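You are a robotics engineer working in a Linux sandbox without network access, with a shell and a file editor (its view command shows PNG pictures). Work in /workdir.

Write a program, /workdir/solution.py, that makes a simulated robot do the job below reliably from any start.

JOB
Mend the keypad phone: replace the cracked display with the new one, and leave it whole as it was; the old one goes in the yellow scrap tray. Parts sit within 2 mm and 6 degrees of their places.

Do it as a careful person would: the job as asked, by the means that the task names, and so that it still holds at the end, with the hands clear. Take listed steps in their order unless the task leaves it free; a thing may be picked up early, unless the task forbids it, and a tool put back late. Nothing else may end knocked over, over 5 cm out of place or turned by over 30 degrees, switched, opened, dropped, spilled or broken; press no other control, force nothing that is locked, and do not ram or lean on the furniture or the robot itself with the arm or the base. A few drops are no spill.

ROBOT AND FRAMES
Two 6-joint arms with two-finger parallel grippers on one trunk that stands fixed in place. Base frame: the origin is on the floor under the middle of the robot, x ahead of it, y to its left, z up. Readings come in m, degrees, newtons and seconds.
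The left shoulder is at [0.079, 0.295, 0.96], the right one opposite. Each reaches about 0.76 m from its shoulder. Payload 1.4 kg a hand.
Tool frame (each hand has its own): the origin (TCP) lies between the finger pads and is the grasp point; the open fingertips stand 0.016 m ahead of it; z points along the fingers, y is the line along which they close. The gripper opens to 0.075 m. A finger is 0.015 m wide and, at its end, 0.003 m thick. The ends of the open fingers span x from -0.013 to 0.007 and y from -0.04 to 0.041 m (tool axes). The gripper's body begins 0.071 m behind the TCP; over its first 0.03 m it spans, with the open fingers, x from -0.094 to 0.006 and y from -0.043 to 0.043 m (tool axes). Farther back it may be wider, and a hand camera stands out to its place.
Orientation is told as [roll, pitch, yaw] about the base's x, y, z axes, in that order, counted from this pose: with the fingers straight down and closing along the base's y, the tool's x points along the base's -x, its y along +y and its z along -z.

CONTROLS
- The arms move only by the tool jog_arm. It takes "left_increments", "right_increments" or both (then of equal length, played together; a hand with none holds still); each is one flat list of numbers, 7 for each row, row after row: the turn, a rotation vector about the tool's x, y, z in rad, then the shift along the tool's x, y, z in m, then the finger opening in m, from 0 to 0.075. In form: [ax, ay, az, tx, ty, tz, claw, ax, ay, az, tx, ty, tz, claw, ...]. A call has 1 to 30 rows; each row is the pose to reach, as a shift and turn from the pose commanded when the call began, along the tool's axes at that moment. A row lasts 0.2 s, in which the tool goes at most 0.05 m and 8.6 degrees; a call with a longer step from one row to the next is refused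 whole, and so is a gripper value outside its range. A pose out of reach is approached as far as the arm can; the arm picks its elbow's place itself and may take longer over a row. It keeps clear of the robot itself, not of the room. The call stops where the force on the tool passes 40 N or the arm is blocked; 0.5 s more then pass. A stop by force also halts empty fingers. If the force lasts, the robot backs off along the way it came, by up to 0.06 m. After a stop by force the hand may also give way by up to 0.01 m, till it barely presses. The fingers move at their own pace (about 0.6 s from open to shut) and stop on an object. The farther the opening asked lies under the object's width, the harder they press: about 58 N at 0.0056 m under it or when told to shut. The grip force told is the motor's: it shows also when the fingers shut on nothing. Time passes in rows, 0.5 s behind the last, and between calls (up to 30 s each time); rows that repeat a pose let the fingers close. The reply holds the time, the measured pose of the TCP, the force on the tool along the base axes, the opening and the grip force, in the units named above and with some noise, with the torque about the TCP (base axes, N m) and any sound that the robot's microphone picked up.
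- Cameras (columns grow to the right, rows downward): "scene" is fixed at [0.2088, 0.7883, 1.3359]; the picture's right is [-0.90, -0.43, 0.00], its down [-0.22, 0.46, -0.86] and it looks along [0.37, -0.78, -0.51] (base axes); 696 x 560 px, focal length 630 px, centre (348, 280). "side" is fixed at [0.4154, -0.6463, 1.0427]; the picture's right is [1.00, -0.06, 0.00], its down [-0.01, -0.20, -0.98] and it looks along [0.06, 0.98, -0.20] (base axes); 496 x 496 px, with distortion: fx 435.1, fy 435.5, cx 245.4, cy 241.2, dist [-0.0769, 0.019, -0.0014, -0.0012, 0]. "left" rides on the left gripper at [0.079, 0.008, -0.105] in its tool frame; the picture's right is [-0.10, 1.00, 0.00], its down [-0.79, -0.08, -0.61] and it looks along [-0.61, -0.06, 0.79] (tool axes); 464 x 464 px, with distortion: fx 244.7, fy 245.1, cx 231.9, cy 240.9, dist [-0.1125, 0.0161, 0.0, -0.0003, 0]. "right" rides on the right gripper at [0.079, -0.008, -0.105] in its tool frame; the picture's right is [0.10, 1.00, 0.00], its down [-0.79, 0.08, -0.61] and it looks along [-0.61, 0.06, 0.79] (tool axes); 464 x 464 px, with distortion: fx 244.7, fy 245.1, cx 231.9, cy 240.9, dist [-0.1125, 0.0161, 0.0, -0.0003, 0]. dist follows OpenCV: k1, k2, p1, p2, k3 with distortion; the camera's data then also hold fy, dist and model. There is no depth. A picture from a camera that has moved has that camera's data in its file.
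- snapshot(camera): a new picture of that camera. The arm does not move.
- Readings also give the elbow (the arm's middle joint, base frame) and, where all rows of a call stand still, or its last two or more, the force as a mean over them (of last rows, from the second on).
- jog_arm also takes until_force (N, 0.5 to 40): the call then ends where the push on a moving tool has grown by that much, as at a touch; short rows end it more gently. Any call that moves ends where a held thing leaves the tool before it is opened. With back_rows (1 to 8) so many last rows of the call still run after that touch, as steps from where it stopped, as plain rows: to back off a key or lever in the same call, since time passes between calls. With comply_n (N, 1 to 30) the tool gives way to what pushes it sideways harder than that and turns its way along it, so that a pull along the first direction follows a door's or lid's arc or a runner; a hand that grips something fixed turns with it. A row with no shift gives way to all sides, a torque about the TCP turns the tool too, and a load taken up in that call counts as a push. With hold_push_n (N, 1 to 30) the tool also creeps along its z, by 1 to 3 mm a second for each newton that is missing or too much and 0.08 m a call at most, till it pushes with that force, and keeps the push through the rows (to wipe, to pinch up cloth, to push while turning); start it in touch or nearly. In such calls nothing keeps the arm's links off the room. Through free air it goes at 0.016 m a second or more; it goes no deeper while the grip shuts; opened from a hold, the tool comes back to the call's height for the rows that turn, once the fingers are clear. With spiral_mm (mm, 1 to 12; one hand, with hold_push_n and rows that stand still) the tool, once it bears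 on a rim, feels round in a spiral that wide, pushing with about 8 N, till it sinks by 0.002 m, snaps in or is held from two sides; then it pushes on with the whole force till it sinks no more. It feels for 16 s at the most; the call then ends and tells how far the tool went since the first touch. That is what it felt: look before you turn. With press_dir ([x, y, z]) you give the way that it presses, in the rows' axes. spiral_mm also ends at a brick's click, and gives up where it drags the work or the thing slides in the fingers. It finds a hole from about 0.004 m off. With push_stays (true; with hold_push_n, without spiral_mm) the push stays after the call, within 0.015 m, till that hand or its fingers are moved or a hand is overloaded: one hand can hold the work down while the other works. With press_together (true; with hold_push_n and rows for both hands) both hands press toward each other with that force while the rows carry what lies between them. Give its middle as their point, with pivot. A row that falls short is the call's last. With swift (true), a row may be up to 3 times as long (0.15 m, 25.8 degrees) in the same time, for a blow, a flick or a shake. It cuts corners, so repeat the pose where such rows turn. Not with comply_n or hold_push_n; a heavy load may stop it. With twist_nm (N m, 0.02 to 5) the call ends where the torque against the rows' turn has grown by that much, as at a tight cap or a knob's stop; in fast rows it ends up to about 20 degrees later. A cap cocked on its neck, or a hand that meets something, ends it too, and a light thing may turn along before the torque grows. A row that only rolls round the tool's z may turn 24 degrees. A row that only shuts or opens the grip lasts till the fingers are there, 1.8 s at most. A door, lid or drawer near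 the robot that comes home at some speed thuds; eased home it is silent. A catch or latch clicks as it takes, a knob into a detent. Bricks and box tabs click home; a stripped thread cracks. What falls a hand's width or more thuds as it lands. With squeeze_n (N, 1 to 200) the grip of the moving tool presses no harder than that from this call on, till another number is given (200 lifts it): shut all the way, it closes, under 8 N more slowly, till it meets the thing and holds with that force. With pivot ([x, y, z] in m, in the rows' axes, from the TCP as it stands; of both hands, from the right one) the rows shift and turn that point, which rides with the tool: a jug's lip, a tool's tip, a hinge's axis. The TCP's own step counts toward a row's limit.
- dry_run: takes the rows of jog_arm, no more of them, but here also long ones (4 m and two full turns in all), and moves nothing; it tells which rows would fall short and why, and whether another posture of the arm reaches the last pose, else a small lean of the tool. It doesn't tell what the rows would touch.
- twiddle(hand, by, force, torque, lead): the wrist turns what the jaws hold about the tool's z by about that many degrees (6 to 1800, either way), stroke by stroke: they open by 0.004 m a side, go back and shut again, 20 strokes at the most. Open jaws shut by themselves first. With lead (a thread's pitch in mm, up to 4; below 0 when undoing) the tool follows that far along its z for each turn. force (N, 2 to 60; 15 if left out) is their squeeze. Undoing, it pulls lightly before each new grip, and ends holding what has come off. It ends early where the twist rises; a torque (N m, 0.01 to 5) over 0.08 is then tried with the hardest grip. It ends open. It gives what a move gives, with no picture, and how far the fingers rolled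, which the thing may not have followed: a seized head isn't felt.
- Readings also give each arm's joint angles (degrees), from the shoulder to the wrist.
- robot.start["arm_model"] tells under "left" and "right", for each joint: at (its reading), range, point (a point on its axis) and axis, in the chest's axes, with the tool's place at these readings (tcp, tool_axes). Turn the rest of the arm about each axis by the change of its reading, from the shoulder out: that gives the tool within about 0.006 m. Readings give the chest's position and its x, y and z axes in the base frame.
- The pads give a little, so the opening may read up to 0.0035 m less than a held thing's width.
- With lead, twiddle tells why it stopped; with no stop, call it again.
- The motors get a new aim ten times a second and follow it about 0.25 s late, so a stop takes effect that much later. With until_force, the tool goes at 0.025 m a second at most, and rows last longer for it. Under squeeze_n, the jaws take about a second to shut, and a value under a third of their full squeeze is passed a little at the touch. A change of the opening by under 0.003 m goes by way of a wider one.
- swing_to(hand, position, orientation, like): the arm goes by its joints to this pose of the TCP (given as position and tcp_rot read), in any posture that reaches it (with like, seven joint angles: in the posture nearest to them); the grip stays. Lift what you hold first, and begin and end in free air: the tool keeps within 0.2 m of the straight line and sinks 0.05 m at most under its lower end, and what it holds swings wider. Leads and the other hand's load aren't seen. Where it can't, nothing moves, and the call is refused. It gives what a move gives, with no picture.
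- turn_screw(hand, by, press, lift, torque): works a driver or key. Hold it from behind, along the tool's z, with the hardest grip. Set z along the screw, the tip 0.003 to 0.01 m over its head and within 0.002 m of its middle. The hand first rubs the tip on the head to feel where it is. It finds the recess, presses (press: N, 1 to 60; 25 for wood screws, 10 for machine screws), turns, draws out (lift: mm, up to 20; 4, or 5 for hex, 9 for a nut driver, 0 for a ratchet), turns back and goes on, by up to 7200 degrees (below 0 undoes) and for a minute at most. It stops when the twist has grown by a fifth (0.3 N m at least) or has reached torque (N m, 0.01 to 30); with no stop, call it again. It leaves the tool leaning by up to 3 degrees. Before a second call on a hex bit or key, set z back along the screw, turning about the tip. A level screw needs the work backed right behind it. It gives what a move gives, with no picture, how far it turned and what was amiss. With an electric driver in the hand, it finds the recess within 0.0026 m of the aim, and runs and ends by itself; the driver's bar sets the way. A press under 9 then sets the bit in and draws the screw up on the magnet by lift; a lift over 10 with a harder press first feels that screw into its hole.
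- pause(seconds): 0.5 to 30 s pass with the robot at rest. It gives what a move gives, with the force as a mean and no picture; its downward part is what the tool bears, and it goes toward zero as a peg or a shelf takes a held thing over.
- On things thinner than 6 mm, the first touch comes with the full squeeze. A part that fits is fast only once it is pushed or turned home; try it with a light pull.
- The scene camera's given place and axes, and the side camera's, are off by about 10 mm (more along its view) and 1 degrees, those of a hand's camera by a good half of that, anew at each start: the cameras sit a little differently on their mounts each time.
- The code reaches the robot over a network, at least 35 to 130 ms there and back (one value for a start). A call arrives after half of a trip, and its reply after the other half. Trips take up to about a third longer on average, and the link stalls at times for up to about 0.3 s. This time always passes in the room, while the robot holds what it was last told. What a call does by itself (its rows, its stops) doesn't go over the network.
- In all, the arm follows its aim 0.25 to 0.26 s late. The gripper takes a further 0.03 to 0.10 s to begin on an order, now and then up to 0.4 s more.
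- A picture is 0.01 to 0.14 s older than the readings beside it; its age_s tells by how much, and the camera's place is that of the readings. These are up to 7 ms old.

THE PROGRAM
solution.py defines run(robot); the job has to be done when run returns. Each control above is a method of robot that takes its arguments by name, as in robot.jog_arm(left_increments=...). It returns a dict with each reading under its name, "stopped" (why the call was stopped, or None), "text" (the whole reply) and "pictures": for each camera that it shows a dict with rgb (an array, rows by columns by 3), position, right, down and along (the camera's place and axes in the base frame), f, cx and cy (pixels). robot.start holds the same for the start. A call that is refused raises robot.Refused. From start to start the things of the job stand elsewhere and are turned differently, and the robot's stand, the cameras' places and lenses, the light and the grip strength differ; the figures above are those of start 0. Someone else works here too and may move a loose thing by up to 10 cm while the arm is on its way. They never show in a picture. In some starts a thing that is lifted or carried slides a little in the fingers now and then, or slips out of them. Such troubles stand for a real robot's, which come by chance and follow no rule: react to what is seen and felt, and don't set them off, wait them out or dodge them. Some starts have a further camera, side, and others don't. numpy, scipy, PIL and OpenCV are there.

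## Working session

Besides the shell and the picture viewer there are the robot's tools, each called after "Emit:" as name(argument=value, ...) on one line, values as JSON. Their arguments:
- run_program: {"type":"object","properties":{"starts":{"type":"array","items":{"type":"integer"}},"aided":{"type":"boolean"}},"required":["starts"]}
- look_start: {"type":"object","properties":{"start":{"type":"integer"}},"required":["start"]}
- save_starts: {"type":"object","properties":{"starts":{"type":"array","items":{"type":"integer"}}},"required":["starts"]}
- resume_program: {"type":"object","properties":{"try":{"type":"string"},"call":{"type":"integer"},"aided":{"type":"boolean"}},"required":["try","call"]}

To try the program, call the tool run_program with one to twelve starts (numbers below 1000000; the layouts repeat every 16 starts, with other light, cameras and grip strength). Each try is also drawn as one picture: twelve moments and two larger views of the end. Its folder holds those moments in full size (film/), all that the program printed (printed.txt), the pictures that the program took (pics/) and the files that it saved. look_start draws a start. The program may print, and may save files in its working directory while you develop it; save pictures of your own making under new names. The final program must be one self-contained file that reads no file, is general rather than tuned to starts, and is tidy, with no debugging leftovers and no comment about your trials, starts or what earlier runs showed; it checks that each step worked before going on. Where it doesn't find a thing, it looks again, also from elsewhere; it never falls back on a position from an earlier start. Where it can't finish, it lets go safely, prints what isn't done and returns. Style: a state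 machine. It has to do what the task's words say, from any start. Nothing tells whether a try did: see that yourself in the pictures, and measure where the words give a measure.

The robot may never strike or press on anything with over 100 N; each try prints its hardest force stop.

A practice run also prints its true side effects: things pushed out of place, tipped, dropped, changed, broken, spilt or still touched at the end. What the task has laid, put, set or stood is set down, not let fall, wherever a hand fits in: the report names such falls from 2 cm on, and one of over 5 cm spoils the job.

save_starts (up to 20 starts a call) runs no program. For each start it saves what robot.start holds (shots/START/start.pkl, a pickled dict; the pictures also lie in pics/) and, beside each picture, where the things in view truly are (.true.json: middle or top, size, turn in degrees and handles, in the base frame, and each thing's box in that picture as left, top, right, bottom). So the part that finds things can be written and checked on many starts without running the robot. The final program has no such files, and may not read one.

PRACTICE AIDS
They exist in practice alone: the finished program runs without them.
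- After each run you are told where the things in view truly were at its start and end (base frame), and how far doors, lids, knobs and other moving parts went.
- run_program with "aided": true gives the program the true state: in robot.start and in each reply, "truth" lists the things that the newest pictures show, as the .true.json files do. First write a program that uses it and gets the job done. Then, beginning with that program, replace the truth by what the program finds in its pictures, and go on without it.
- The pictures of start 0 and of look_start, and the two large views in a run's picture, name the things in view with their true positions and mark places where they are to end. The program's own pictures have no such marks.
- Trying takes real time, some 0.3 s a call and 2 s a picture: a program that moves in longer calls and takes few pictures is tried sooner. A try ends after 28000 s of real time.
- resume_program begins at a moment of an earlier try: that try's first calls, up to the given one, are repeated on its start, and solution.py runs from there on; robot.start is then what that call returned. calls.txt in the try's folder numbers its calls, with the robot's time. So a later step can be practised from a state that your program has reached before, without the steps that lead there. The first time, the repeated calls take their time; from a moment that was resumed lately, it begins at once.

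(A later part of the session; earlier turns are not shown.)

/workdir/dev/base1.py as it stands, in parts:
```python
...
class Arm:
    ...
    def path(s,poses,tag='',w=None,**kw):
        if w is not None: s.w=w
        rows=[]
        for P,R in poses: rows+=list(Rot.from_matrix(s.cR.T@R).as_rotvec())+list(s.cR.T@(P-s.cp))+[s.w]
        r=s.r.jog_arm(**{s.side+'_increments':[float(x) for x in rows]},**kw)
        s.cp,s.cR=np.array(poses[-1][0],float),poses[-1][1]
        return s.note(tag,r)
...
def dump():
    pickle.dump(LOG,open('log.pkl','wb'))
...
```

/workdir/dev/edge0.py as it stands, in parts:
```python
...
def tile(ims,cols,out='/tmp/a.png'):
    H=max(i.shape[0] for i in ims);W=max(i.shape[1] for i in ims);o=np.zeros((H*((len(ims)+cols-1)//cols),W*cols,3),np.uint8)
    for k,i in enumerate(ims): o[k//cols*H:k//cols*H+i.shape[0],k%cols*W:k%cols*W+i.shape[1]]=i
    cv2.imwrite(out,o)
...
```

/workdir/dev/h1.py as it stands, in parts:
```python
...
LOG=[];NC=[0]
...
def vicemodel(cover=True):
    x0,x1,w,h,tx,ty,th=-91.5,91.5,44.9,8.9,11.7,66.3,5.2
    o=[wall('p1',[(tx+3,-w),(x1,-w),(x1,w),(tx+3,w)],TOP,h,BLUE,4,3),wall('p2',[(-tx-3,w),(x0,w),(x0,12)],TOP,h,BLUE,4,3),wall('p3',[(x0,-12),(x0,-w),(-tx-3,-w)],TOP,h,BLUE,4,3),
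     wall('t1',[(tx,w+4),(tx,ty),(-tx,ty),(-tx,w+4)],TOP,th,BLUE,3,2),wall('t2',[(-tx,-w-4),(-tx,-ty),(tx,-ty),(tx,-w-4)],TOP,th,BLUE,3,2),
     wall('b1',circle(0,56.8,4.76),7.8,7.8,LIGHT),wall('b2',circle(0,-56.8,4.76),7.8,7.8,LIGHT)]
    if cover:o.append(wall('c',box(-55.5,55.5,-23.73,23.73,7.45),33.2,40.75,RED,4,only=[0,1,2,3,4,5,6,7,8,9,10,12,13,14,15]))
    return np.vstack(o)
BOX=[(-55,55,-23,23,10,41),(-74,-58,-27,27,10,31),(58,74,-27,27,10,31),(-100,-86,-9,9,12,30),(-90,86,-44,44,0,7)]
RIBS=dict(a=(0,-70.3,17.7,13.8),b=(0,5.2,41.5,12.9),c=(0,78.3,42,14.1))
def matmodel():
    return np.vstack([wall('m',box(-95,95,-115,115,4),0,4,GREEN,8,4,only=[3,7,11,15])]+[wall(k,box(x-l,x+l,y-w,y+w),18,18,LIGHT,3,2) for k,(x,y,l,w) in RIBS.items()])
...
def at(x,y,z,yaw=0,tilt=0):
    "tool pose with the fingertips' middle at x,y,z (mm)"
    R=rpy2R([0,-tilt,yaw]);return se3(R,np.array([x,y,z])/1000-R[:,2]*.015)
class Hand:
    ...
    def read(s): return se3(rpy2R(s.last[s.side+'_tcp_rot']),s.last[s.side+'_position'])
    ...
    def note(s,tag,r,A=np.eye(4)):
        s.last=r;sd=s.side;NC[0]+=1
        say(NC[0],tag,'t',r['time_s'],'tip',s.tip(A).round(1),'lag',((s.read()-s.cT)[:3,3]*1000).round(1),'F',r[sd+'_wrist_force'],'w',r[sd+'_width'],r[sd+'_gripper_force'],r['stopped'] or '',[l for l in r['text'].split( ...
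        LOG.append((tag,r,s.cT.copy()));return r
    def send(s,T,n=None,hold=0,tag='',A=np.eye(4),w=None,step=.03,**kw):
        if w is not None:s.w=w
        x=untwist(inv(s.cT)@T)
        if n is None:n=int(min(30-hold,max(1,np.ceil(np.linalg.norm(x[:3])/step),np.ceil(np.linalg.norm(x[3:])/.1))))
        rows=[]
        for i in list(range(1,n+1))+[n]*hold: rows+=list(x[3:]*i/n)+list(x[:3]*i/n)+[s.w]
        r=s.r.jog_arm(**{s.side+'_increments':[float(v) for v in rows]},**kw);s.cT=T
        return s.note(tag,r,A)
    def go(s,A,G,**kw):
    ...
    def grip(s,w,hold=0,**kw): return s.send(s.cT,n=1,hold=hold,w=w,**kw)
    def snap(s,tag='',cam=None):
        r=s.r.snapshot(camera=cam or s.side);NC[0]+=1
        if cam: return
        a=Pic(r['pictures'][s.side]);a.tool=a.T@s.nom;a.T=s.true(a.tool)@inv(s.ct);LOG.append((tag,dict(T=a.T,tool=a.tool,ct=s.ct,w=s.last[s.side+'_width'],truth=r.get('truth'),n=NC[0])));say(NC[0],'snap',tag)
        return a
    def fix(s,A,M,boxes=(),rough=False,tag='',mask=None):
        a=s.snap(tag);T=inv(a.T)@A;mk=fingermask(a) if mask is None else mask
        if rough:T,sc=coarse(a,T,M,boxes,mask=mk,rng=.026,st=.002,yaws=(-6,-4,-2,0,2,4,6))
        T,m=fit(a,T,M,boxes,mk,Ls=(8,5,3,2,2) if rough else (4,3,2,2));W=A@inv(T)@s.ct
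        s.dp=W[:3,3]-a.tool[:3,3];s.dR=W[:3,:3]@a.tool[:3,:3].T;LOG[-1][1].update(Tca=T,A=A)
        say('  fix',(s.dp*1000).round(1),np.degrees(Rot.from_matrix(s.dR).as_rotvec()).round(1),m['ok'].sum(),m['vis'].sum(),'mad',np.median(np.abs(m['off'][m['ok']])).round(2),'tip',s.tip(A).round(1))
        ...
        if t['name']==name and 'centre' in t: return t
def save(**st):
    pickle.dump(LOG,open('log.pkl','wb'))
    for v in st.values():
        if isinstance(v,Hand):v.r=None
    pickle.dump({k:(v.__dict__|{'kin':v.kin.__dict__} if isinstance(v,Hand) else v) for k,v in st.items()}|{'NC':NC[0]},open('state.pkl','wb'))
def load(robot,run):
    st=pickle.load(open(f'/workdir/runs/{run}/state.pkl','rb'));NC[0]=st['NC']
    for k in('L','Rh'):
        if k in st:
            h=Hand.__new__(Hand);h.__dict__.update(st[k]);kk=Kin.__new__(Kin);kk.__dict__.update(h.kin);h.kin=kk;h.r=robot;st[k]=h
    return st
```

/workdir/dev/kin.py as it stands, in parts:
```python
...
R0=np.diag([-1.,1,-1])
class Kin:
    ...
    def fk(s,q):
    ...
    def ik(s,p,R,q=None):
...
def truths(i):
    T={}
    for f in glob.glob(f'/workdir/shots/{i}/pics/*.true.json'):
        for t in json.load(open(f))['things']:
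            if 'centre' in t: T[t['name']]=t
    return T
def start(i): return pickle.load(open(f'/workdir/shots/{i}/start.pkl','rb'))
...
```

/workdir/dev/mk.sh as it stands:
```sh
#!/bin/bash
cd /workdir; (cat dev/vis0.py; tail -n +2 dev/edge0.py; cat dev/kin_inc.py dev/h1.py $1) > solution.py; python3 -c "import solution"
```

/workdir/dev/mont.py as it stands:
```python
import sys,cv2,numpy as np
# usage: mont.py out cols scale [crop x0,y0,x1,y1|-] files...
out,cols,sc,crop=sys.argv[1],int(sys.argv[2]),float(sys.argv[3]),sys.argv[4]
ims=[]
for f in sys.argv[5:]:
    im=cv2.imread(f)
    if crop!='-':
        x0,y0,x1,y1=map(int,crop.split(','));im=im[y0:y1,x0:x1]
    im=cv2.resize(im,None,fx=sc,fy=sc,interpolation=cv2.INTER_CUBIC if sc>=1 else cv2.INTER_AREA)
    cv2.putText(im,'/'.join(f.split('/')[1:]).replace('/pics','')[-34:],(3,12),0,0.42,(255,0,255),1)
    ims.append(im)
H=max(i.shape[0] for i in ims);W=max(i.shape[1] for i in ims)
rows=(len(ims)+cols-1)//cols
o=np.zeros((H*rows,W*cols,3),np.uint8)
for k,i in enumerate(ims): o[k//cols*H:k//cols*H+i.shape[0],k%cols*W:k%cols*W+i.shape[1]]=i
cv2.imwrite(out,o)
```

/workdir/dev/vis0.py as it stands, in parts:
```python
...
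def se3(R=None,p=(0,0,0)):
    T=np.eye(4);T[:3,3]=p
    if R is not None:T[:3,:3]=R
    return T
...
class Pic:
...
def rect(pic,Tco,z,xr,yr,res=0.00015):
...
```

View /tmp/a.png

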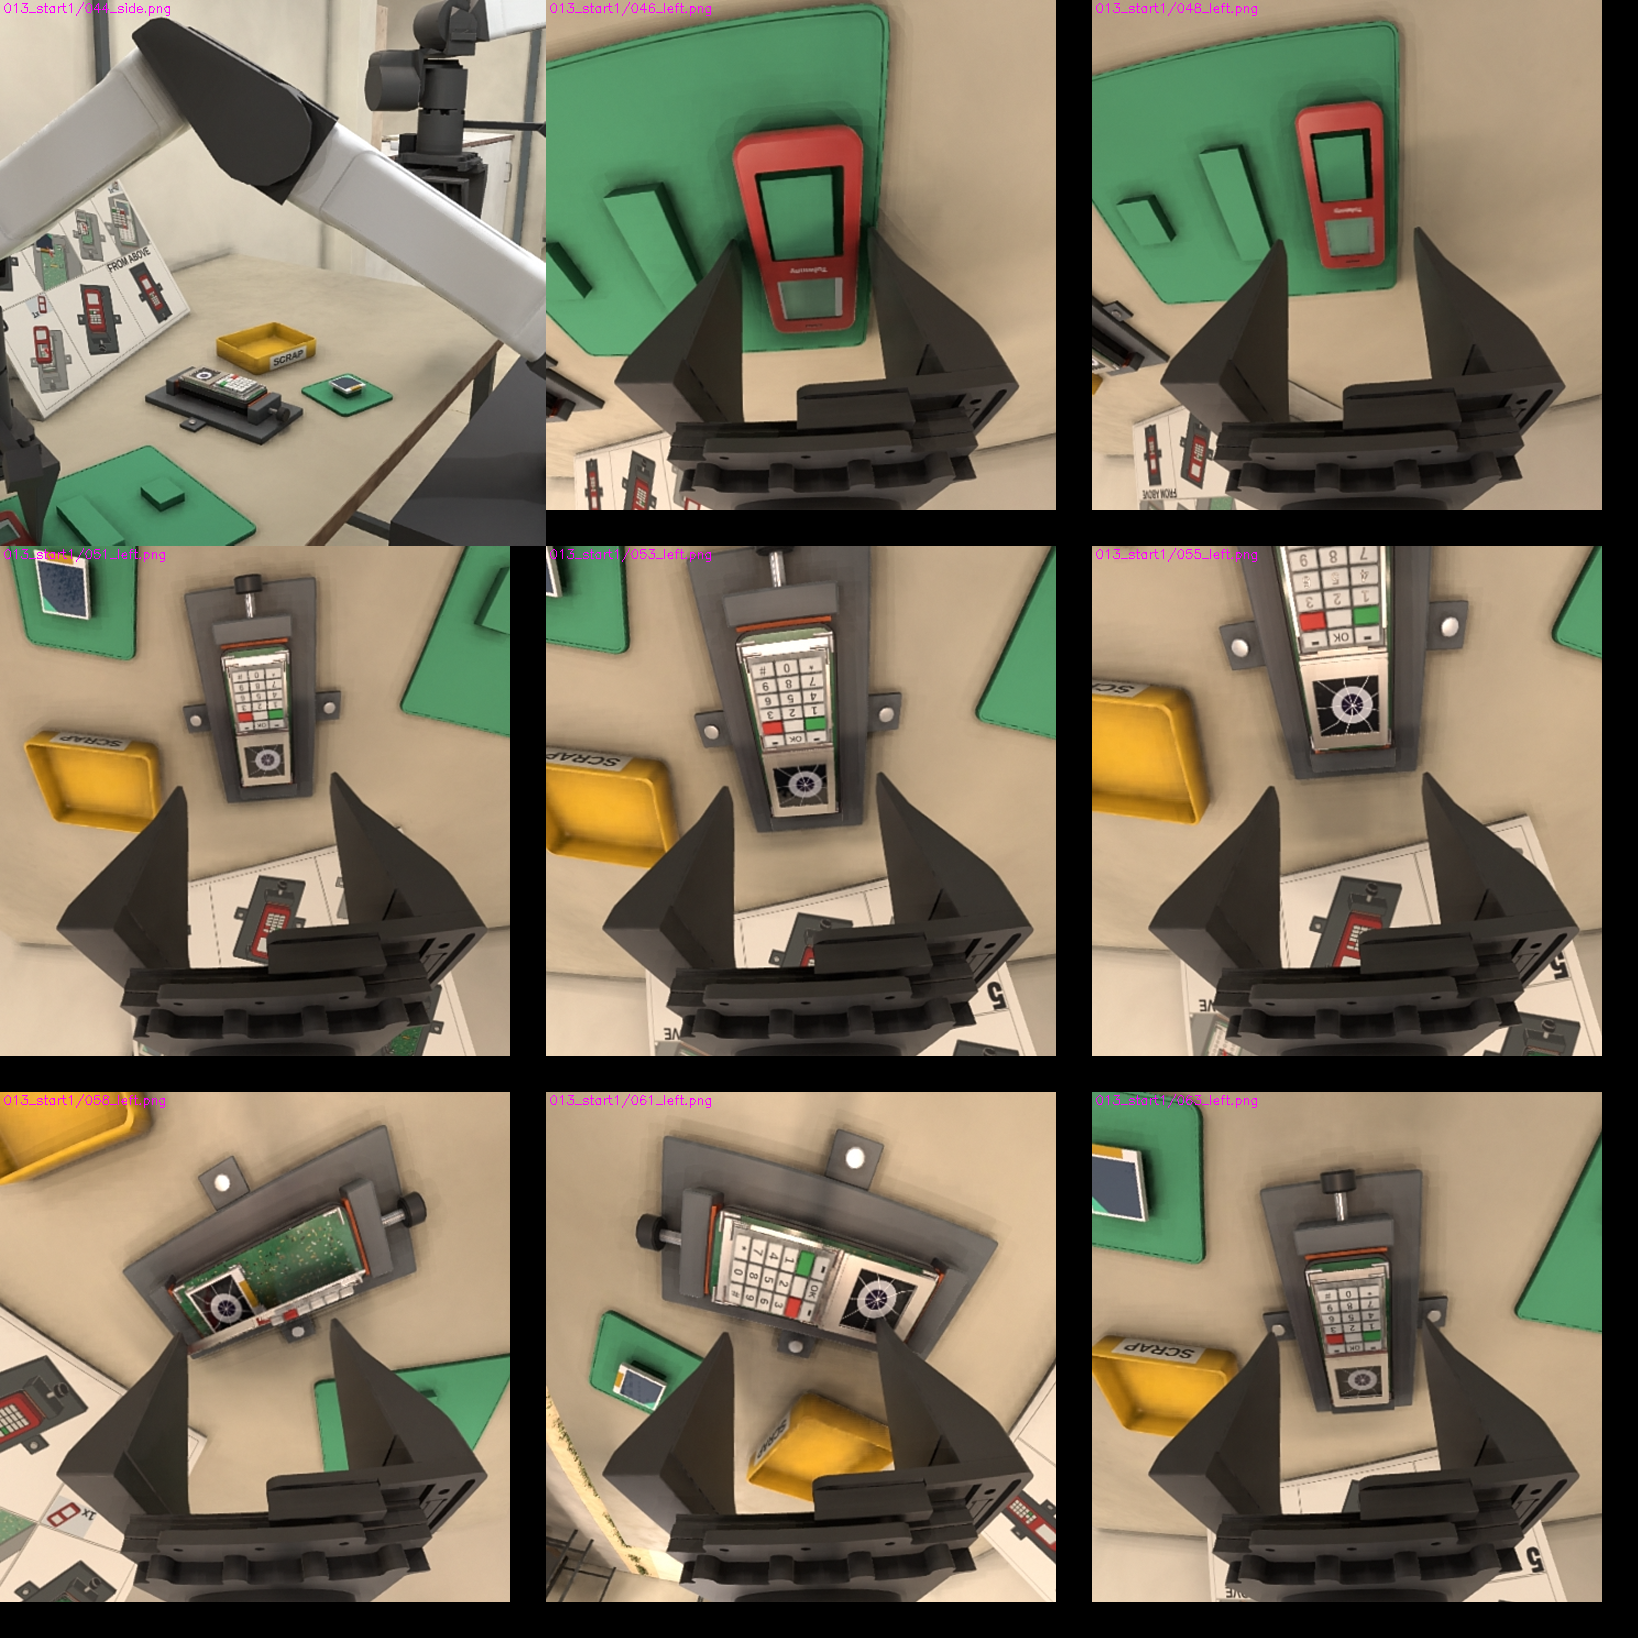

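```bash
cd /workdir; cat > dev/v1.py <<'E'
import sys;sys.path.insert(0,'dev')
from edge0 import *
def snaps(run):
    L=[e[1] for e in pickle.load(open(f'runs/{run}/log.pkl','rb')) if 'tool' in e[1]]
    fs=[f for f in sorted(glob.glob(f'runs/{run}/pics/*.png')) if f[-8:-4] in('left','ight') and '/000_' not in f][-len(L):]
    return {e['n']:(Pic(f),e,f) for e,f in zip(L,fs)}
if __name__=='__main__':
    S=snaps('013_start1');ims=[]
    for n,z in((45,.040),(47,.040),(49,.036),(51,.041)):
        a,e,f=S[n];print(f);ims.append(rect(a,e['Tca'],z,(-.065,.065),(-.032,.032),.00016))
    tile(ims,2)
E
python3 dev/v1.py
```

```text
runs/013_start1/pics/053_left.png
runs/013_start1/pics/055_left.png
runs/013_start1/pics/058_left.png
runs/013_start1/pics/061_left.png
```

View /tmp/a.png

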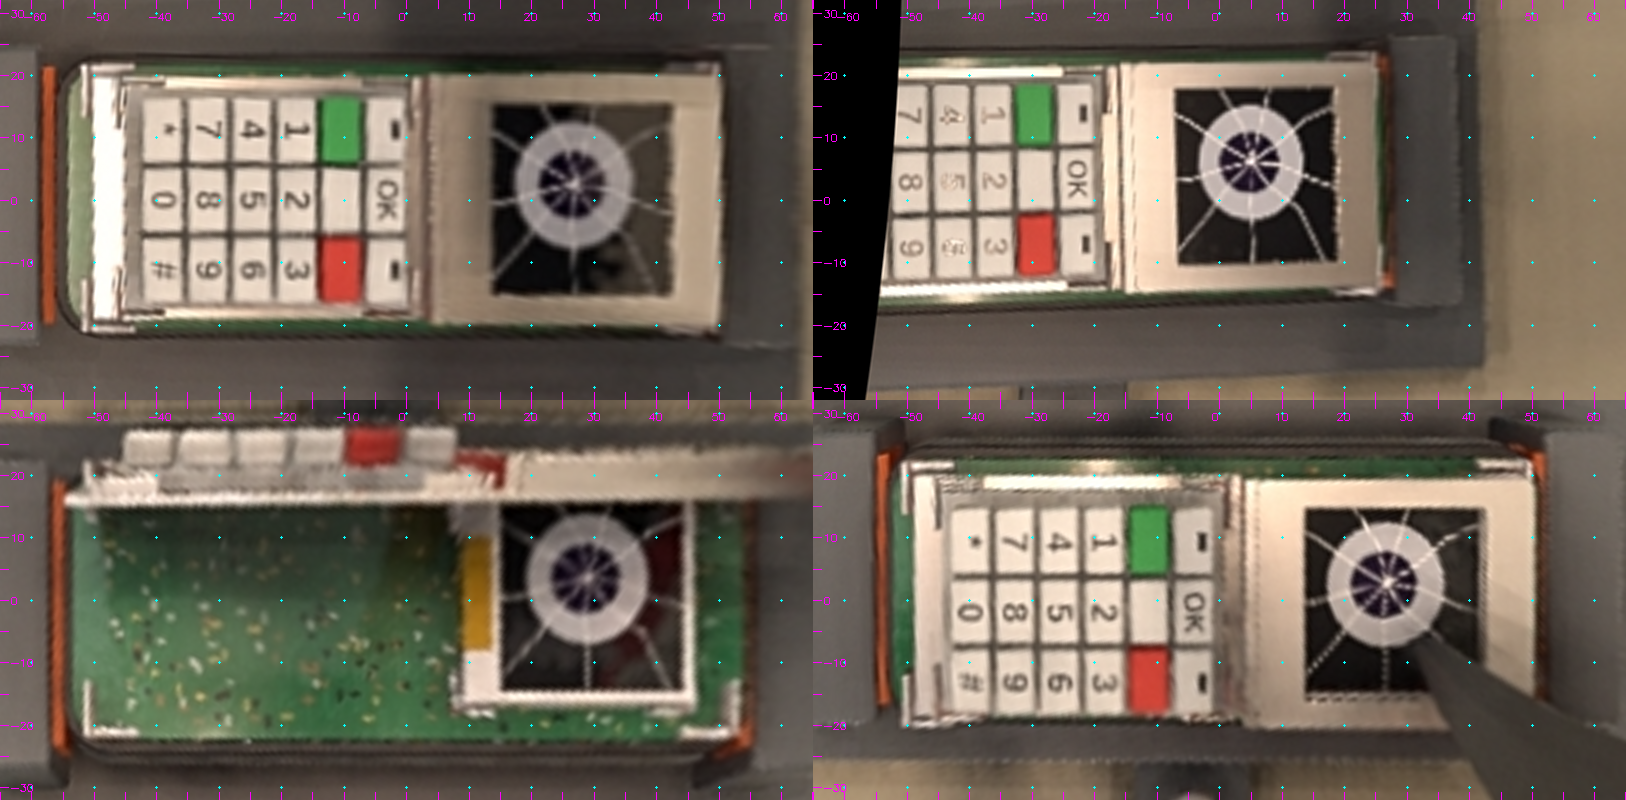

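```bash
cd /workdir; cat > /tmp/k.py <<'E'
import sys;sys.path.insert(0,'dev')
from kin import *
np.set_printoptions(precision=1,suppress=True,linewidth=170)
K=Kin(start(1),'left');print(K.rng.T,K.at);print(K.pt*1000,K.ax,K.tcp)
for x,y in((.40,.1),(.49,.2),(.516,.2),(.545,.2),(.566,.2),(.566,.0),(.466,0.0)):
  for tilt in(0,10,20,30):
    R=Rot.from_euler('xyz',[0,-tilt,0],degrees=True).as_matrix()@R0;o=''
    for z in(.776,.84):
        q,e=K.ik(np.array([x,y,z])-R[:,2]*.015,R);J=K.fk(q)[2];o+=f' {q} {e*1000:.0f}'
    print(x,y,tilt,o)
E
python3 /tmp/k.py; cat runs/013_start1/calls.txt | sed -n 44,50p; python3 - <<'E'
import pickle
L=pickle.load(open('/workdir/runs/013_start1/log.pkl','rb'))
for e in L:
    if e[0] in('far','side'):print(e[1]['text'][:900]);print()
E
```

```text
[[-148.  -88.    2.  -88.    2. -118.]
 [ 173.  118.  175.   88.  178.  118.]] [ 7.7 12.8 92.9 74.5 89.9  7.7]
[[  59.9  300.1  919.1]
 [  79.7  297.4  960. ]
 [ 137.7  289.6 1217.4]
 [ 387.5  255.9 1208.8]
 [ 426.3  250.7 1134.6]
 [ 387.   256.  1099.5]] [[ 0.   0.  -1. ]
 [ 0.1  1.   0. ]
 [ 0.1  1.   0. ]
 [ 0.1  1.   0. ]
 [ 1.  -0.1 -0. ]
 [ 0.   0.   1. ]] [0.3 0.3 1. ]
0.4 0.1 0  [27.5 45.4 85.2 49.4 90.  27.5] 0 [27.5 40.  79.1 60.9 90.  27.5] 0
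0.4 0.1 10  [29.6 37.4 98.6 35.3 94.9 29.2] 0 [29.6 31.2 92.6 47.5 94.9 29.2] 0
0.4 0.1 20  [ 32.1  30.9 110.6  21.4 100.5  30.5] 0 [ 32.1  23.7 104.8  34.3 100.5  30.5] 0
0.4 0.1 30  [ 34.9  26.2 121.4   7.  106.6  31.1] 0 [ 34.9  17.6 116.   21.  106.6  31.1] 0
0.49 0.2 0  [11.9 57.4 62.6 59.9 90.  11.9] 0 [11.9 53.9 54.5 71.6 90.  11.9] 0
0.49 0.2 10  [12.8 46.6 82.1 41.6 92.2 12.6] 0 [12.8 41.6 75.6 53.1 92.2 12.6] 0
0.49 0.2 20  [13.8 38.4 97.9 24.3 94.7 12.9] 0 [13.8 32.2 92.1 36.3 94.7 12.9] 0
0.49 0.2 30  [ 14.9  32.5 111.5   6.8  97.4  12.9] 0 [ 14.9  24.8 106.4  19.7  97.4  12.9] 0
0.516 0.2 0  [11.3 65.7 46.6 67.7 90.  11.3] 0 [11.3 64.8 33.7 81.5 90.  11.3] 0
0.516 0.2 10  [12.1 52.3 71.4 46.5 92.1 11.9] 0 [12.1 48.1 64.1 58.  92.1 11.9] 0
0.516 0.2 20  [13.  43.2 89.3 28.  94.4 12.2] 0 [13.  37.6 83.3 39.6 94.4 12.2] 0
0.516 0.2 30  [ 14.   36.8 104.   10.   96.9  12.1] 0 [14.  29.6 98.9 22.2 96.9 12.1] 0
0.545 0.2 0  [10.7 78.1 22.  79.5 90.  10.7] 7 [10.7 78.1  7.8 88.  90.  10.7] 23
0.545 0.2 10  [11.4 60.  56.8 53.4 92.  11.2] 0 [11.4 57.3 47.3 65.6 92.  11.2] 0
0.545 0.2 20  [12.2 49.1 78.5 32.9 94.1 11.5] 0 [12.2 44.2 72.  44.2 94.1 11.5] 0
0.545 0.2 30  [13.1 41.8 94.9 13.9 96.5 11.3] 0 [13.1 35.3 89.8 25.5 96.5 11.3] 0
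0.566 0.2 0  [10.3 87.3  3.4 87.8 90.  10.4] 24 [10.3 78.8  7.  88.  90.  10.4] 35
0.566 0.2 10  [11.  67.6 42.  60.6 91.9 10.8] 0 [11.  69.3 24.  76.9 91.9 10.8] 0
0.566 0.2 20  [11.7 53.8 69.5 37.  94.  11. ] 0 [11.7 49.6 62.3 48.5 94.  11. ] 0
0.566 0.2 30  [12.5 45.7 87.7 17.1 96.2 10.8] 0 [12.5 39.7 82.4 28.4 96.2 10.8] 0
0.566 0.0 0  [28.6 84.5 10.3 80.4 90.  29. ] 81 [28.6 80.5  6.3 88.  89.9 29. ] 90
0.566 0.0 10  [30.1 82.9 12.4 72.2 95.  29.7] 47 [30.1 79.2  7.1 82.1 95.  29.7] 59
0.566 0.0 20  [ 31.7  80.   18.3  63.7 100.3  30.1] 16 [ 31.7  77.8   9.1  74.5 100.3  30. ] 27
0.566 0.0 30  [ 33.5  67.   46.3  41.  106.   29.8] 0 [ 33.5  65.4  34.8  54.1 106.   29.8] 0
0.466 0.0 0  [33.7 79.4 19.4 80.7 90.  33.7] 9 [33.7 76.3 11.6 88.  90.  33.8] 21
0.466 0.0 10  [35.7 63.2 50.5 58.1 95.8 35.3] 0 [35.7 61.6 39.  71.3 95.8 35.3] 0
0.466 0.0 20  [ 37.9  53.   70.7  40.3 102.1  36.2] 0 [ 37.9  48.8  63.5  51.7 102.1  36.2] 0
0.466 0.0 30  [ 40.4  46.5  85.4  24.3 108.9  36.3] 0 [ 40.4  40.8  79.8  35.6 108.9  36.3] 0
44 43.8 s jog_arm
45 43.9 s snapshot
46 45.0 s jog_arm
47 45.1 s snapshot
48 48.4 s jog_arm
49 48.5 s snapshot
50 54.4 s jog_arm
time_s: 45.0
left_position: [0.5363, 0.202, 0.8054]
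left_tcp_rot: [1.1, -0.5, 2.1]
left_wrist_force: [-1.7, -0.3, 0.2]
left_ft_torque: [-0.05, 0.02, 0.01]
left_width: 0.0749
left_gripper_force: 0.1
left_joint angles: [10.9, 76.7, 0.0, 21.4, 81.7, 91.2, 13.0]
left_elbow: [0.3321, 0.2483, 1.0204]
right_position: [0.2709, -0.0236, 0.9699]
right_tcp_rot: [0.5, 0.1, 0.2]
right_wrist_force: [0.4, 0.2, 0.5]
right_ft_torque: [-0.01, 0.02, 0.0]
right_width: 0.0748
right_gripper_force: 0.0
right_joint angles: [47.1, 22.9, 0.0, 79.3, 77.5, 89.6, 46.9]
right_elbow: [0.1462, -0.2088, 1.2028]
left joints allow a turn about the tool's z of: [130.0, -100.0]
chest position: [-0.0, 0.0001, 0.96]
chest axes: [[1.0, 0.0, 0.0], [0.0, 1.0, 0.0], [0.0, 0.0, 1.0]]

time_s: 48.4
left_position: [0.4988, 0.2128, 0.8233]
left_tcp_rot: [-1.1, -1.3, 70.2]
left_wrist_force: [4.6, -2.8, 1.8]
left_ft_torque: [-0.04, -0.14, -0.1]
left_width: 0.0749
left_gripper_force: 0.0
left_joint angles: [6.1, 46.1, 0.0, 75.8, 56.7, 91.0, 76.3]
left_elbow: [0.269, 0.2765, 1.142]
right_position: [0.2708, -0.0235, 0.9699]
right_tcp_rot: [0.5, 0.1, 0.2]
right_wrist_force: [-0.3, 0.0, 0.2]
right_ft_torque: [0.02, 0.02, -0.01]
right_width: 0.0748
right_gripper_force: 0.0
right_joint angles: [47.1, 22.9, 0.0, 79.3, 77.5, 89.6, 46.9]
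right_elbow: [0.1462, -0.2088, 1.2028]
left joints allow a turn about the tool's z of: [200.0, -40.0]
chest position: [-0.0, 0.0001, 0.96]
chest axes: [[1.0, 0.0, 0.0001], [0.0, 1.0, 0.0001], [-0.0001, -0.0001, 1.0]]
heard: pop

time_s: 54.4
left_position: [0.4868, 0.1766, 0.8012]
left_tcp_rot: [-3.2, 3.5, -68.0]
left_wrist_force: [-1.6, 1.0, -1.3]
left_ft_torque: [0.02, -0.02, -0.01]
left_width: 0.0749
left_gripper_force: 0.0
left_joint angles: [20.5, 59.1, 0.0, 57.8, 67.7, 90.4, -47.5]
left_elbow: [0.2907, 0.2143, 1.0954]
right_position: [0.2708, -0.0235, 0.9699]
right_tcp_rot: [0.5, 0.1, 0.2]
right_wrist_force: [0.4, 0.5, -0.5]
right_ft_torque: [0.0, 0.0, 0.0]
right_width: 0.0748
right_gripper_force: 0.0
right_joint angles: [47.1, 22.9, 0.0, 79.3, 77.5, 89.6, 46.9]
right_elbow: [0.1462, -0.2088, 1.2028]
left joints allow a turn about the tool's z of: [70.0, -170.0]
chest position: [-0.0, 0.0001, 0.96]
chest axes: [[1.0, 0.0, 0.0], [0.0, 1.0, 0.0], [0.0, 0.0, 1.0]]
```

```bash
cd /workdir; cat > /tmp/k.py <<'E'
import sys;sys.path.insert(0,'dev')
from kin import *
def need(K,p,yaw,zs,el=45):
    for tilt in range(0,70,3):
        R=Rot.from_euler('xyz',[0,-tilt,yaw],degrees=True).as_matrix()@R0;ok=True
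        for z in zs:
            q,e=K.ik(np.array([p[0],p[1],z])-R[:,2]*.015,R);ok&=e<1e-4 and q[2]>el and q[3]<84
        if ok:return tilt
    return 99
for i in range(16):
    st=start(i);T=truths(i);K=Kin(st,'left');KR=Kin(st,'right');c=np.array(T['red front cover']['centre'][:2]);m=T['green ribbed mat'];y=np.radians(m['yaw']+90);n=T['new display'];t=T['yellow scrap tray']
    rib=lambda d:np.array(m['centre'][:2])+d*np.array([-np.sin(y),np.cos(y)])
    print(i,c,'cover',need(K,c,0,(.776,.83)),'disp',need(K,c+[.026,0],0,(.776,.83)),'(R',need(KR,c+[.026,0],0,(.776,.83)),') ribs',[need(K,rib(d),m['yaw']+90,(.755,.81)) for d in(-.07,.005,.078)],m['yaw']+90,'new',n['centre'][:2],n['yaw']+90,need(K,n['centre'],n['yaw']+90,(.755,.81)),'(R',need(KR,n['centre'],n['yaw']+90,(.755,.81)),') tray',t['centre'][:2],need(K,t['centre'],np.degrees(np.arctan2(t['centre'][1]-.3,t['centre'][0]-.06)),(.755,.80),35))
E
python3 /tmp/k.py
```

```text
0 [0.54 0.2 ] cover 9 disp 15 (R 99 ) ribs [9, 15, 21] 1.0 new [0.448, -0.02] 27.0 9 (R 6 ) tray [0.586, -0.029] 33
1 [0.49 0.2 ] cover 0 disp 3 (R 99 ) ribs [0, 0, 0] -14.0 new [0.38, 0.077] -19.0 0 (R 6 ) tray [0.542, 0.03] 18
2 [0.39 0.1 ] cover 0 disp 0 (R 24 ) ribs [0, 0, 0] -25.0 new [0.263, -0.047] -22.0 0 (R 0 ) tray [0.44, -0.085] 15
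3 [0.44 0.2 ] cover 0 disp 0 (R 66 ) ribs [0, 0, 0] 12.0 new [0.35, -0.022] 21.0 0 (R 0 ) tray [0.492, -0.028] 18
4 [0.49 0.05] cover 12 disp 15 (R 33 ) ribs [0, 0, 0] -25.0 new [0.405, -0.107] -1.0 21 (R 0 ) tray [0.525, -0.112] 33
5 [0.49 0.1 ] cover 6 disp 12 (R 42 ) ribs [3, 9, 15] -14.0 new [0.391, -0.059] 9.0 6 (R 0 ) tray [0.594, -0.131] 51
6 [0.44 0.2 ] cover 0 disp 0 (R 66 ) ribs [0, 0, 0] 23.0 new [0.379, 0.06] 34.0 0 (R 6 ) tray [0.522, 0.074] 12
7 [0.44 0.15] cover 0 disp 0 (R 48 ) ribs [0, 0, 0] 13.0 new [0.377, -0.047] 0.0 0 (R 0 ) tray [0.521, -0.023] 21
8 [0.39 0.2 ] cover 0 disp 0 (R 57 ) ribs [0, 0, 3] -14.0 new [0.319, 0.059] 26.0 0 (R 0 ) tray [0.497, -0.021] 18
9 [0.49 0.15] cover 0 disp 6 (R 57 ) ribs [0, 0, 0] 15.0 new [0.36, 0.006] -28.0 0 (R 0 ) tray [0.574, -0.079] 39
10 [0.49 0.15] cover 0 disp 6 (R 57 ) ribs [0, 0, 0] -24.0 new [0.366, -0.017] -5.0 0 (R 0 ) tray [0.548, -0.028] 27
11 [0.49 0.15] cover 0 disp 6 (R 57 ) ribs [0, 0, 0] -25.0 new [0.404, -0.021] 7.0 0 (R 0 ) tray [0.551, -0.005] 24
12 [0.44 0.15] cover 0 disp 0 (R 48 ) ribs [0, 0, 0] -6.0 new [0.302, 0.054] -16.0 0 (R 0 ) tray [0.497, -0.031] 18
13 [0.44 0.  ] cover 6 disp 12 (R 12 ) ribs [0, 0, 0] 11.0 new [0.363, -0.222] 9.0 99 (R 0 ) tray [0.55, -0.152] 45
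14 [0.49 0.2 ] cover 0 disp 3 (R 99 ) ribs [0, 0, 0] 20.0 new [0.394, 0.029] 29.0 0 (R 3 ) tray [0.536, 0.033] 18
15 [0.39 0.1 ] cover 0 disp 0 (R 24 ) ribs [0, 0, 0] 2.0 new [0.27, -0.03] 29.0 0 (R 0 ) tray [0.447, -0.047] 12
```

```bash
cd /workdir; python3 - <<'E'
s=open('dev/h1.py').read()
i=s.index('def save(')
s=s[:i]+'''ST={};CK={}
def check():
    CK[NC[0]]=pickle.dumps({k:({a:b for a,b in v.__dict__.items() if a not in('r','last')}|{'kin':v.kin.__dict__} if isinstance(v,Hand) else v) for k,v in ST.items()})
def save():
    pickle.dump(LOG,open('log.pkl','wb'));check();pickle.dump(CK,open('ck.pkl','wb'))
def load(robot,run,n=None):
    if n is None: st=pickle.load(open(f'/workdir/runs/{run}/state.pkl','rb'));NC[0]=st['NC']
    else: st=pickle.loads(pickle.load(open(f'/workdir/runs/{run}/ck.pkl','rb'))[n]);NC[0]=n
    for k in('L','Rh'):
        if k in st:
            h=Hand.__new__(Hand);h.__dict__.update(st[k]);kk=Kin.__new__(Kin);kk.__dict__.update(h.kin);h.kin=kk;h.r=robot;st[k]=h
            if 'left_width' in robot.start: h.last=robot.start
    ST.update(st);return st
'''
s=s.replace("LOG.append((tag,r,s.cT.copy()));return r","LOG.append((tag,r,s.cT.copy()));check();return r")
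open('dev/h1.py','w').write(s)
E
cat > dev/e3.py <<'E'
def pull(L,A,n=7,d=.005):
    T=L.cT.copy()
    for i in range(1,n+1): L.send(se3(None,[0,0,d*i])@T,n=2,hold=1,tag='pull',A=A)
def run(robot):
    st=load(robot,'012_start1');L,Rh,V,Mt=[st[k] for k in('L','Rh','V','Mt')];VM=vicemodel(False)
    try:
        x,y,_,_=RIBS['c']
        L.go(Mt,at(x-20,y-40,110),tag='mat');L.fix(Mt,matmodel(),(),True)
        L.go(Mt,at(x+2,y,35),tag='low')
        L.go(Mt,at(x+2,y,13),tag='low',step=.004)
        L.grip(.066,1,tag='open',A=Mt)
        L.go(Mt,at(x,y,90),tag='up')
        L.go(V,at(0,0,100,tilt=6),w=.075,tag='hover');L.fix(V,VM,BOX,True)
        L.go(V,at(0,0,65,yaw=70),tag='side');L.fix(V,VM,BOX,True)
        L.go(V,at(0,0,75,yaw=0,tilt=6),tag='back')
        L.go(V,at(20,0,60,tilt=6),w=.054,tag='low');L.fix(V,VM,BOX)
        L.go(V,at(20,0,46,tilt=6),tag='lower',step=.003);L.fix(V,VM,BOX)
        L.go(V,at(20,0,36.5,tilt=6),tag='at',step=.002,hold=2);L.fix(V,VM,BOX)
        L.grip(.02,3,squeeze_n=30,tag='grip',A=V);L.fix(V,VM,BOX)
        pull(L,V,6);L.fix(V,VM,BOX)
        L.go(V,at(20,0,90,tilt=6),tag='up');L.snap('held');L.snap(cam='side')
        L.go(V,at(0,60,90,tilt=6),tag='aside');L.snap('held')
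    finally: save()
E
dev/mk.sh dev/e3.py
```

```text
(no output)
```

Emit:
resume_program(try="runs/012_start1", call=26, aided=true)

```text
start 1: the program ran to its end; ended at 61 s after 31 calls; force stops 0; side effects: kp frame is still touched; picture: runs/014_start1/film.png
truly, at the start (base frame, m): rubber keypad middle [0.468, 0.2, 0.78], turned -90.0 degrees; new display middle [0.38, 0.077, 0.756], turned -109.0 degrees; steel display frame middle [0.49, 0.2, 0.777], turned -90.0 degrees; red front cover middle [0.49, 0.2, 0.777], turned -90.0 degrees; cracked display middle [0.516, 0.2, 0.777], turned -90.0 degrees; yellow scrap tray top [0.542, 0.03, 0.744], turned -105.0 degrees; green spares mat middle [0.38, 0.077, 0.747], turned -109.0 degrees; green ribbed mat middle [0.435, 0.454, 0.749], turned -104.0 degrees; yellow scrap tray middle [0.542, 0.03, 0.754], turned -105.0 degrees
truly, at the end (base frame, m): rubber keypad middle [0.446, 0.259, 0.831], turned -89.0 degrees; new display middle [0.38, 0.077, 0.756], turned -109.0 degrees; steel display frame middle [0.468, 0.259, 0.829], turned -89.0 degrees; red front cover middle [0.454, 0.53, 0.755], turned -104.0 degrees; cracked display middle [0.516, 0.2, 0.777], turned -90.0 degrees; yellow scrap tray top [0.542, 0.03, 0.744], turned -105.0 degrees; green ribbed mat middle [0.435, 0.454, 0.749], turned -104.0 degrees; green spares mat middle [0.38, 0.077, 0.747], turned -109.0 degrees; yellow scrap tray middle [0.542, 0.03, 0.754], turned -105.0 degrees; keypad phone leaflet middle [0.793, 0.18, 0.873], turned -73.0 degrees
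```

```bash
cd /workdir; cat runs/014_start1/say.txt | grep -v snap; python3 dev/mont.py /tmp/a.png 3 1.1 - $(ls runs/014_start1/pics/*.png | tail -9)
```

```text
27 mat t 27.8 tip [-19.2  42.3 114.6   1.1  -0.6   0. ] lag [2.1 0.6 0.3] F [-0.4, -0.2, 0.3] w 0.0475 37.9  []
  fix [ 1.6  2.  -0.5] [-0.5 -1.5 -1.4] 215 246 mad 0.26 tip [-20.2  45.2 117.7   2.2  -0.9   0.4]
29 low t 30.2 tip [ 1.  77.6 33.2 -0.2 -0.  -0.2] lag [-0.4 -1.1  3.2] F [-6.7, -4.4, -0.2] w 0.0475 38.1  []
30 low t 32.0 tip [ 1.4 79.7 14.8  0.2 -0.   0.2] lag [2.9 0.3 6.4] F [-1.2, -1.3, 2.4] w 0.0475 38.4  []
31 open t 33.2 tip [ 1.2 79.1 14.1  0.2  0.2  0.3] lag [ 2.6 -0.2  5.7] F [-1.9, -1.6, 1.1] w 0.0665 0.1  []
32 up t 34.4 tip [ 0.9 80.3 89.7  0.  -0.  -0.1] lag [-0.   0.  -6.9] F [8.8, 2.8, -0.5] w 0.0665 0.0  []
33 hover t 37.4 tip [ -1.    0.  107.5  -0.3  -7.2   0. ] lag [-1.9  1.2  3. ] F [-5.1, 1.5, -0.1] w 0.0749 0.0  []
  fix [ 3.6 -1.4 -0.9] [-0.9 -0.4 -1.9] 140 140 mad 0.24 tip [  0.7  -3.5 107.1  -0.6  -6.1  -0.4]
35 side t 40.9 tip [ 0.7 -0.2 65.1 -0.1  0.  69.8] lag [-0.8 -0.6 -4.6] F [4.3, -1.1, 0.2] w 0.0749 0.0  []
  fix [-1.   0.3  0.4] [-1.9 -2.6 -2.2] 93 93 mad 0.18 tip [-3.4  1.3 66.4 -2.5  0.3 69.6]
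37 back t 44.3 tip [ 0.4  0.5 72.7  0.1 -5.8  0. ] lag [1.7 0.6 2.2] F [-1.9, 0.7, 0.5] w 0.0749 0.1  []
38 low t 45.6 tip [19.2 -0.9 58.6 -0.2 -5.5 -0.2] lag [ 0.5 -2.2  3.3] F [-4.6, 1.0, 0.0] w 0.054 0.0  []
  fix [-0.6 -1.6 -0.4] [-1.3 -2.3 -1.8] 94 101 mad 0.27 tip [19.6 -2.6 57.8  0.5 -5.2  0.1]
40 lower t 46.8 tip [18.5  0.2 44.9  0.2 -5.8  0.3] lag [-3.6 -1.5 -7.3] F [4.7, -0.8, -0.7] w 0.054 0.0  []
  fix [ 0.9 -1.3 -1.6] [-1.3 -0.8 -1.9] 86 95 mad 0.2 tip [19.5  0.5 43.6  0.1 -4.4  0.2]
42 at t 48.8 tip [21.4 -0.1 39.7  0.2 -6.3 -0.4] lag [-2.  -0.1 -4.1] F [4.0, -1.0, -1.3] w 0.054 0.1  []
  fix [ 1.5  0.6 -1.5] [-1.2 -0.7 -1.7] 84 93 mad 0.18 tip [22.1  1.7 39.8  0.3 -6.2 -0.2]
44 grip t 51.1 tip [22.4  0.7 37.9 -0.1 -6.5 -0.2] lag [-1.7 -1.  -6. ] F [-1.4, 0.3, 0.5] w 0.0392 28.3  []
  fix [ 1.3  0.1 -1.5] [-1.4 -0.9 -1.8] 82 89 mad 0.18 tip [22.2  0.2 37.9 -0.4 -6.7 -0.3]
46 pull t 52.4 tip [21.8  0.7 41.3 -0.3 -6.3 -0.3] lag [-2.  -0.5 -7.6] F [-0.9, 0.4, -0.3] w 0.0392 28.3  ['heard: pop']
47 pull t 53.6 tip [21.5 -0.2 45.7 -0.2 -6.1 -0.3] lag [-2.3 -1.4 -8.2] F [0.0, 0.5, -2.0] w 0.0392 28.0  []
48 pull t 54.8 tip [21.2  1.  48.9 -0.2 -5.9 -0.2] lag [ -2.5  -0.2 -10. ] F [0.9, -0.1, -1.6] w 0.0392 28.3  []
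49 pull t 56.0 tip [20.8  0.6 53.7 -0.2 -5.9 -0.3] lag [ -2.9  -0.6 -10.2] F [0.9, -0.6, -1.7] w 0.0392 28.1  []
50 pull t 57.1 tip [20.7  0.7 60.  -0.2 -5.9 -0.3] lag [-3.  -0.5 -8.9] F [0.5, 0.1, -0.3] w 0.0392 28.0  []
51 pull t 58.3 tip [20.7  0.7 64.8 -0.2 -6.  -0.3] lag [-3.  -0.5 -9.1] F [0.8, -0.8, -1.9] w 0.0392 28.0  []
  fix [ 1.2  0.3 -1.8] [-1.9 -0.8 -1.9] 102 106 mad 0.2 tip [20.7  0.8 64.5 -0.6 -5.9 -0.4]
53 up t 59.2 tip [21.   1.7 93.3 -0.1 -6.6  0.4] lag [-2.7  1.9 -7.9] F [1.2, -0.6, -1.1] w 0.0392 28.5  []
56 aside t 60.6 tip [-0.6 58.2 88.5  0.1 -5.8 -0. ] lag [-1.3 -2.6 -5.8] F [-1.2, 0.4, -1.0] w 0.0392 27.4  []
```

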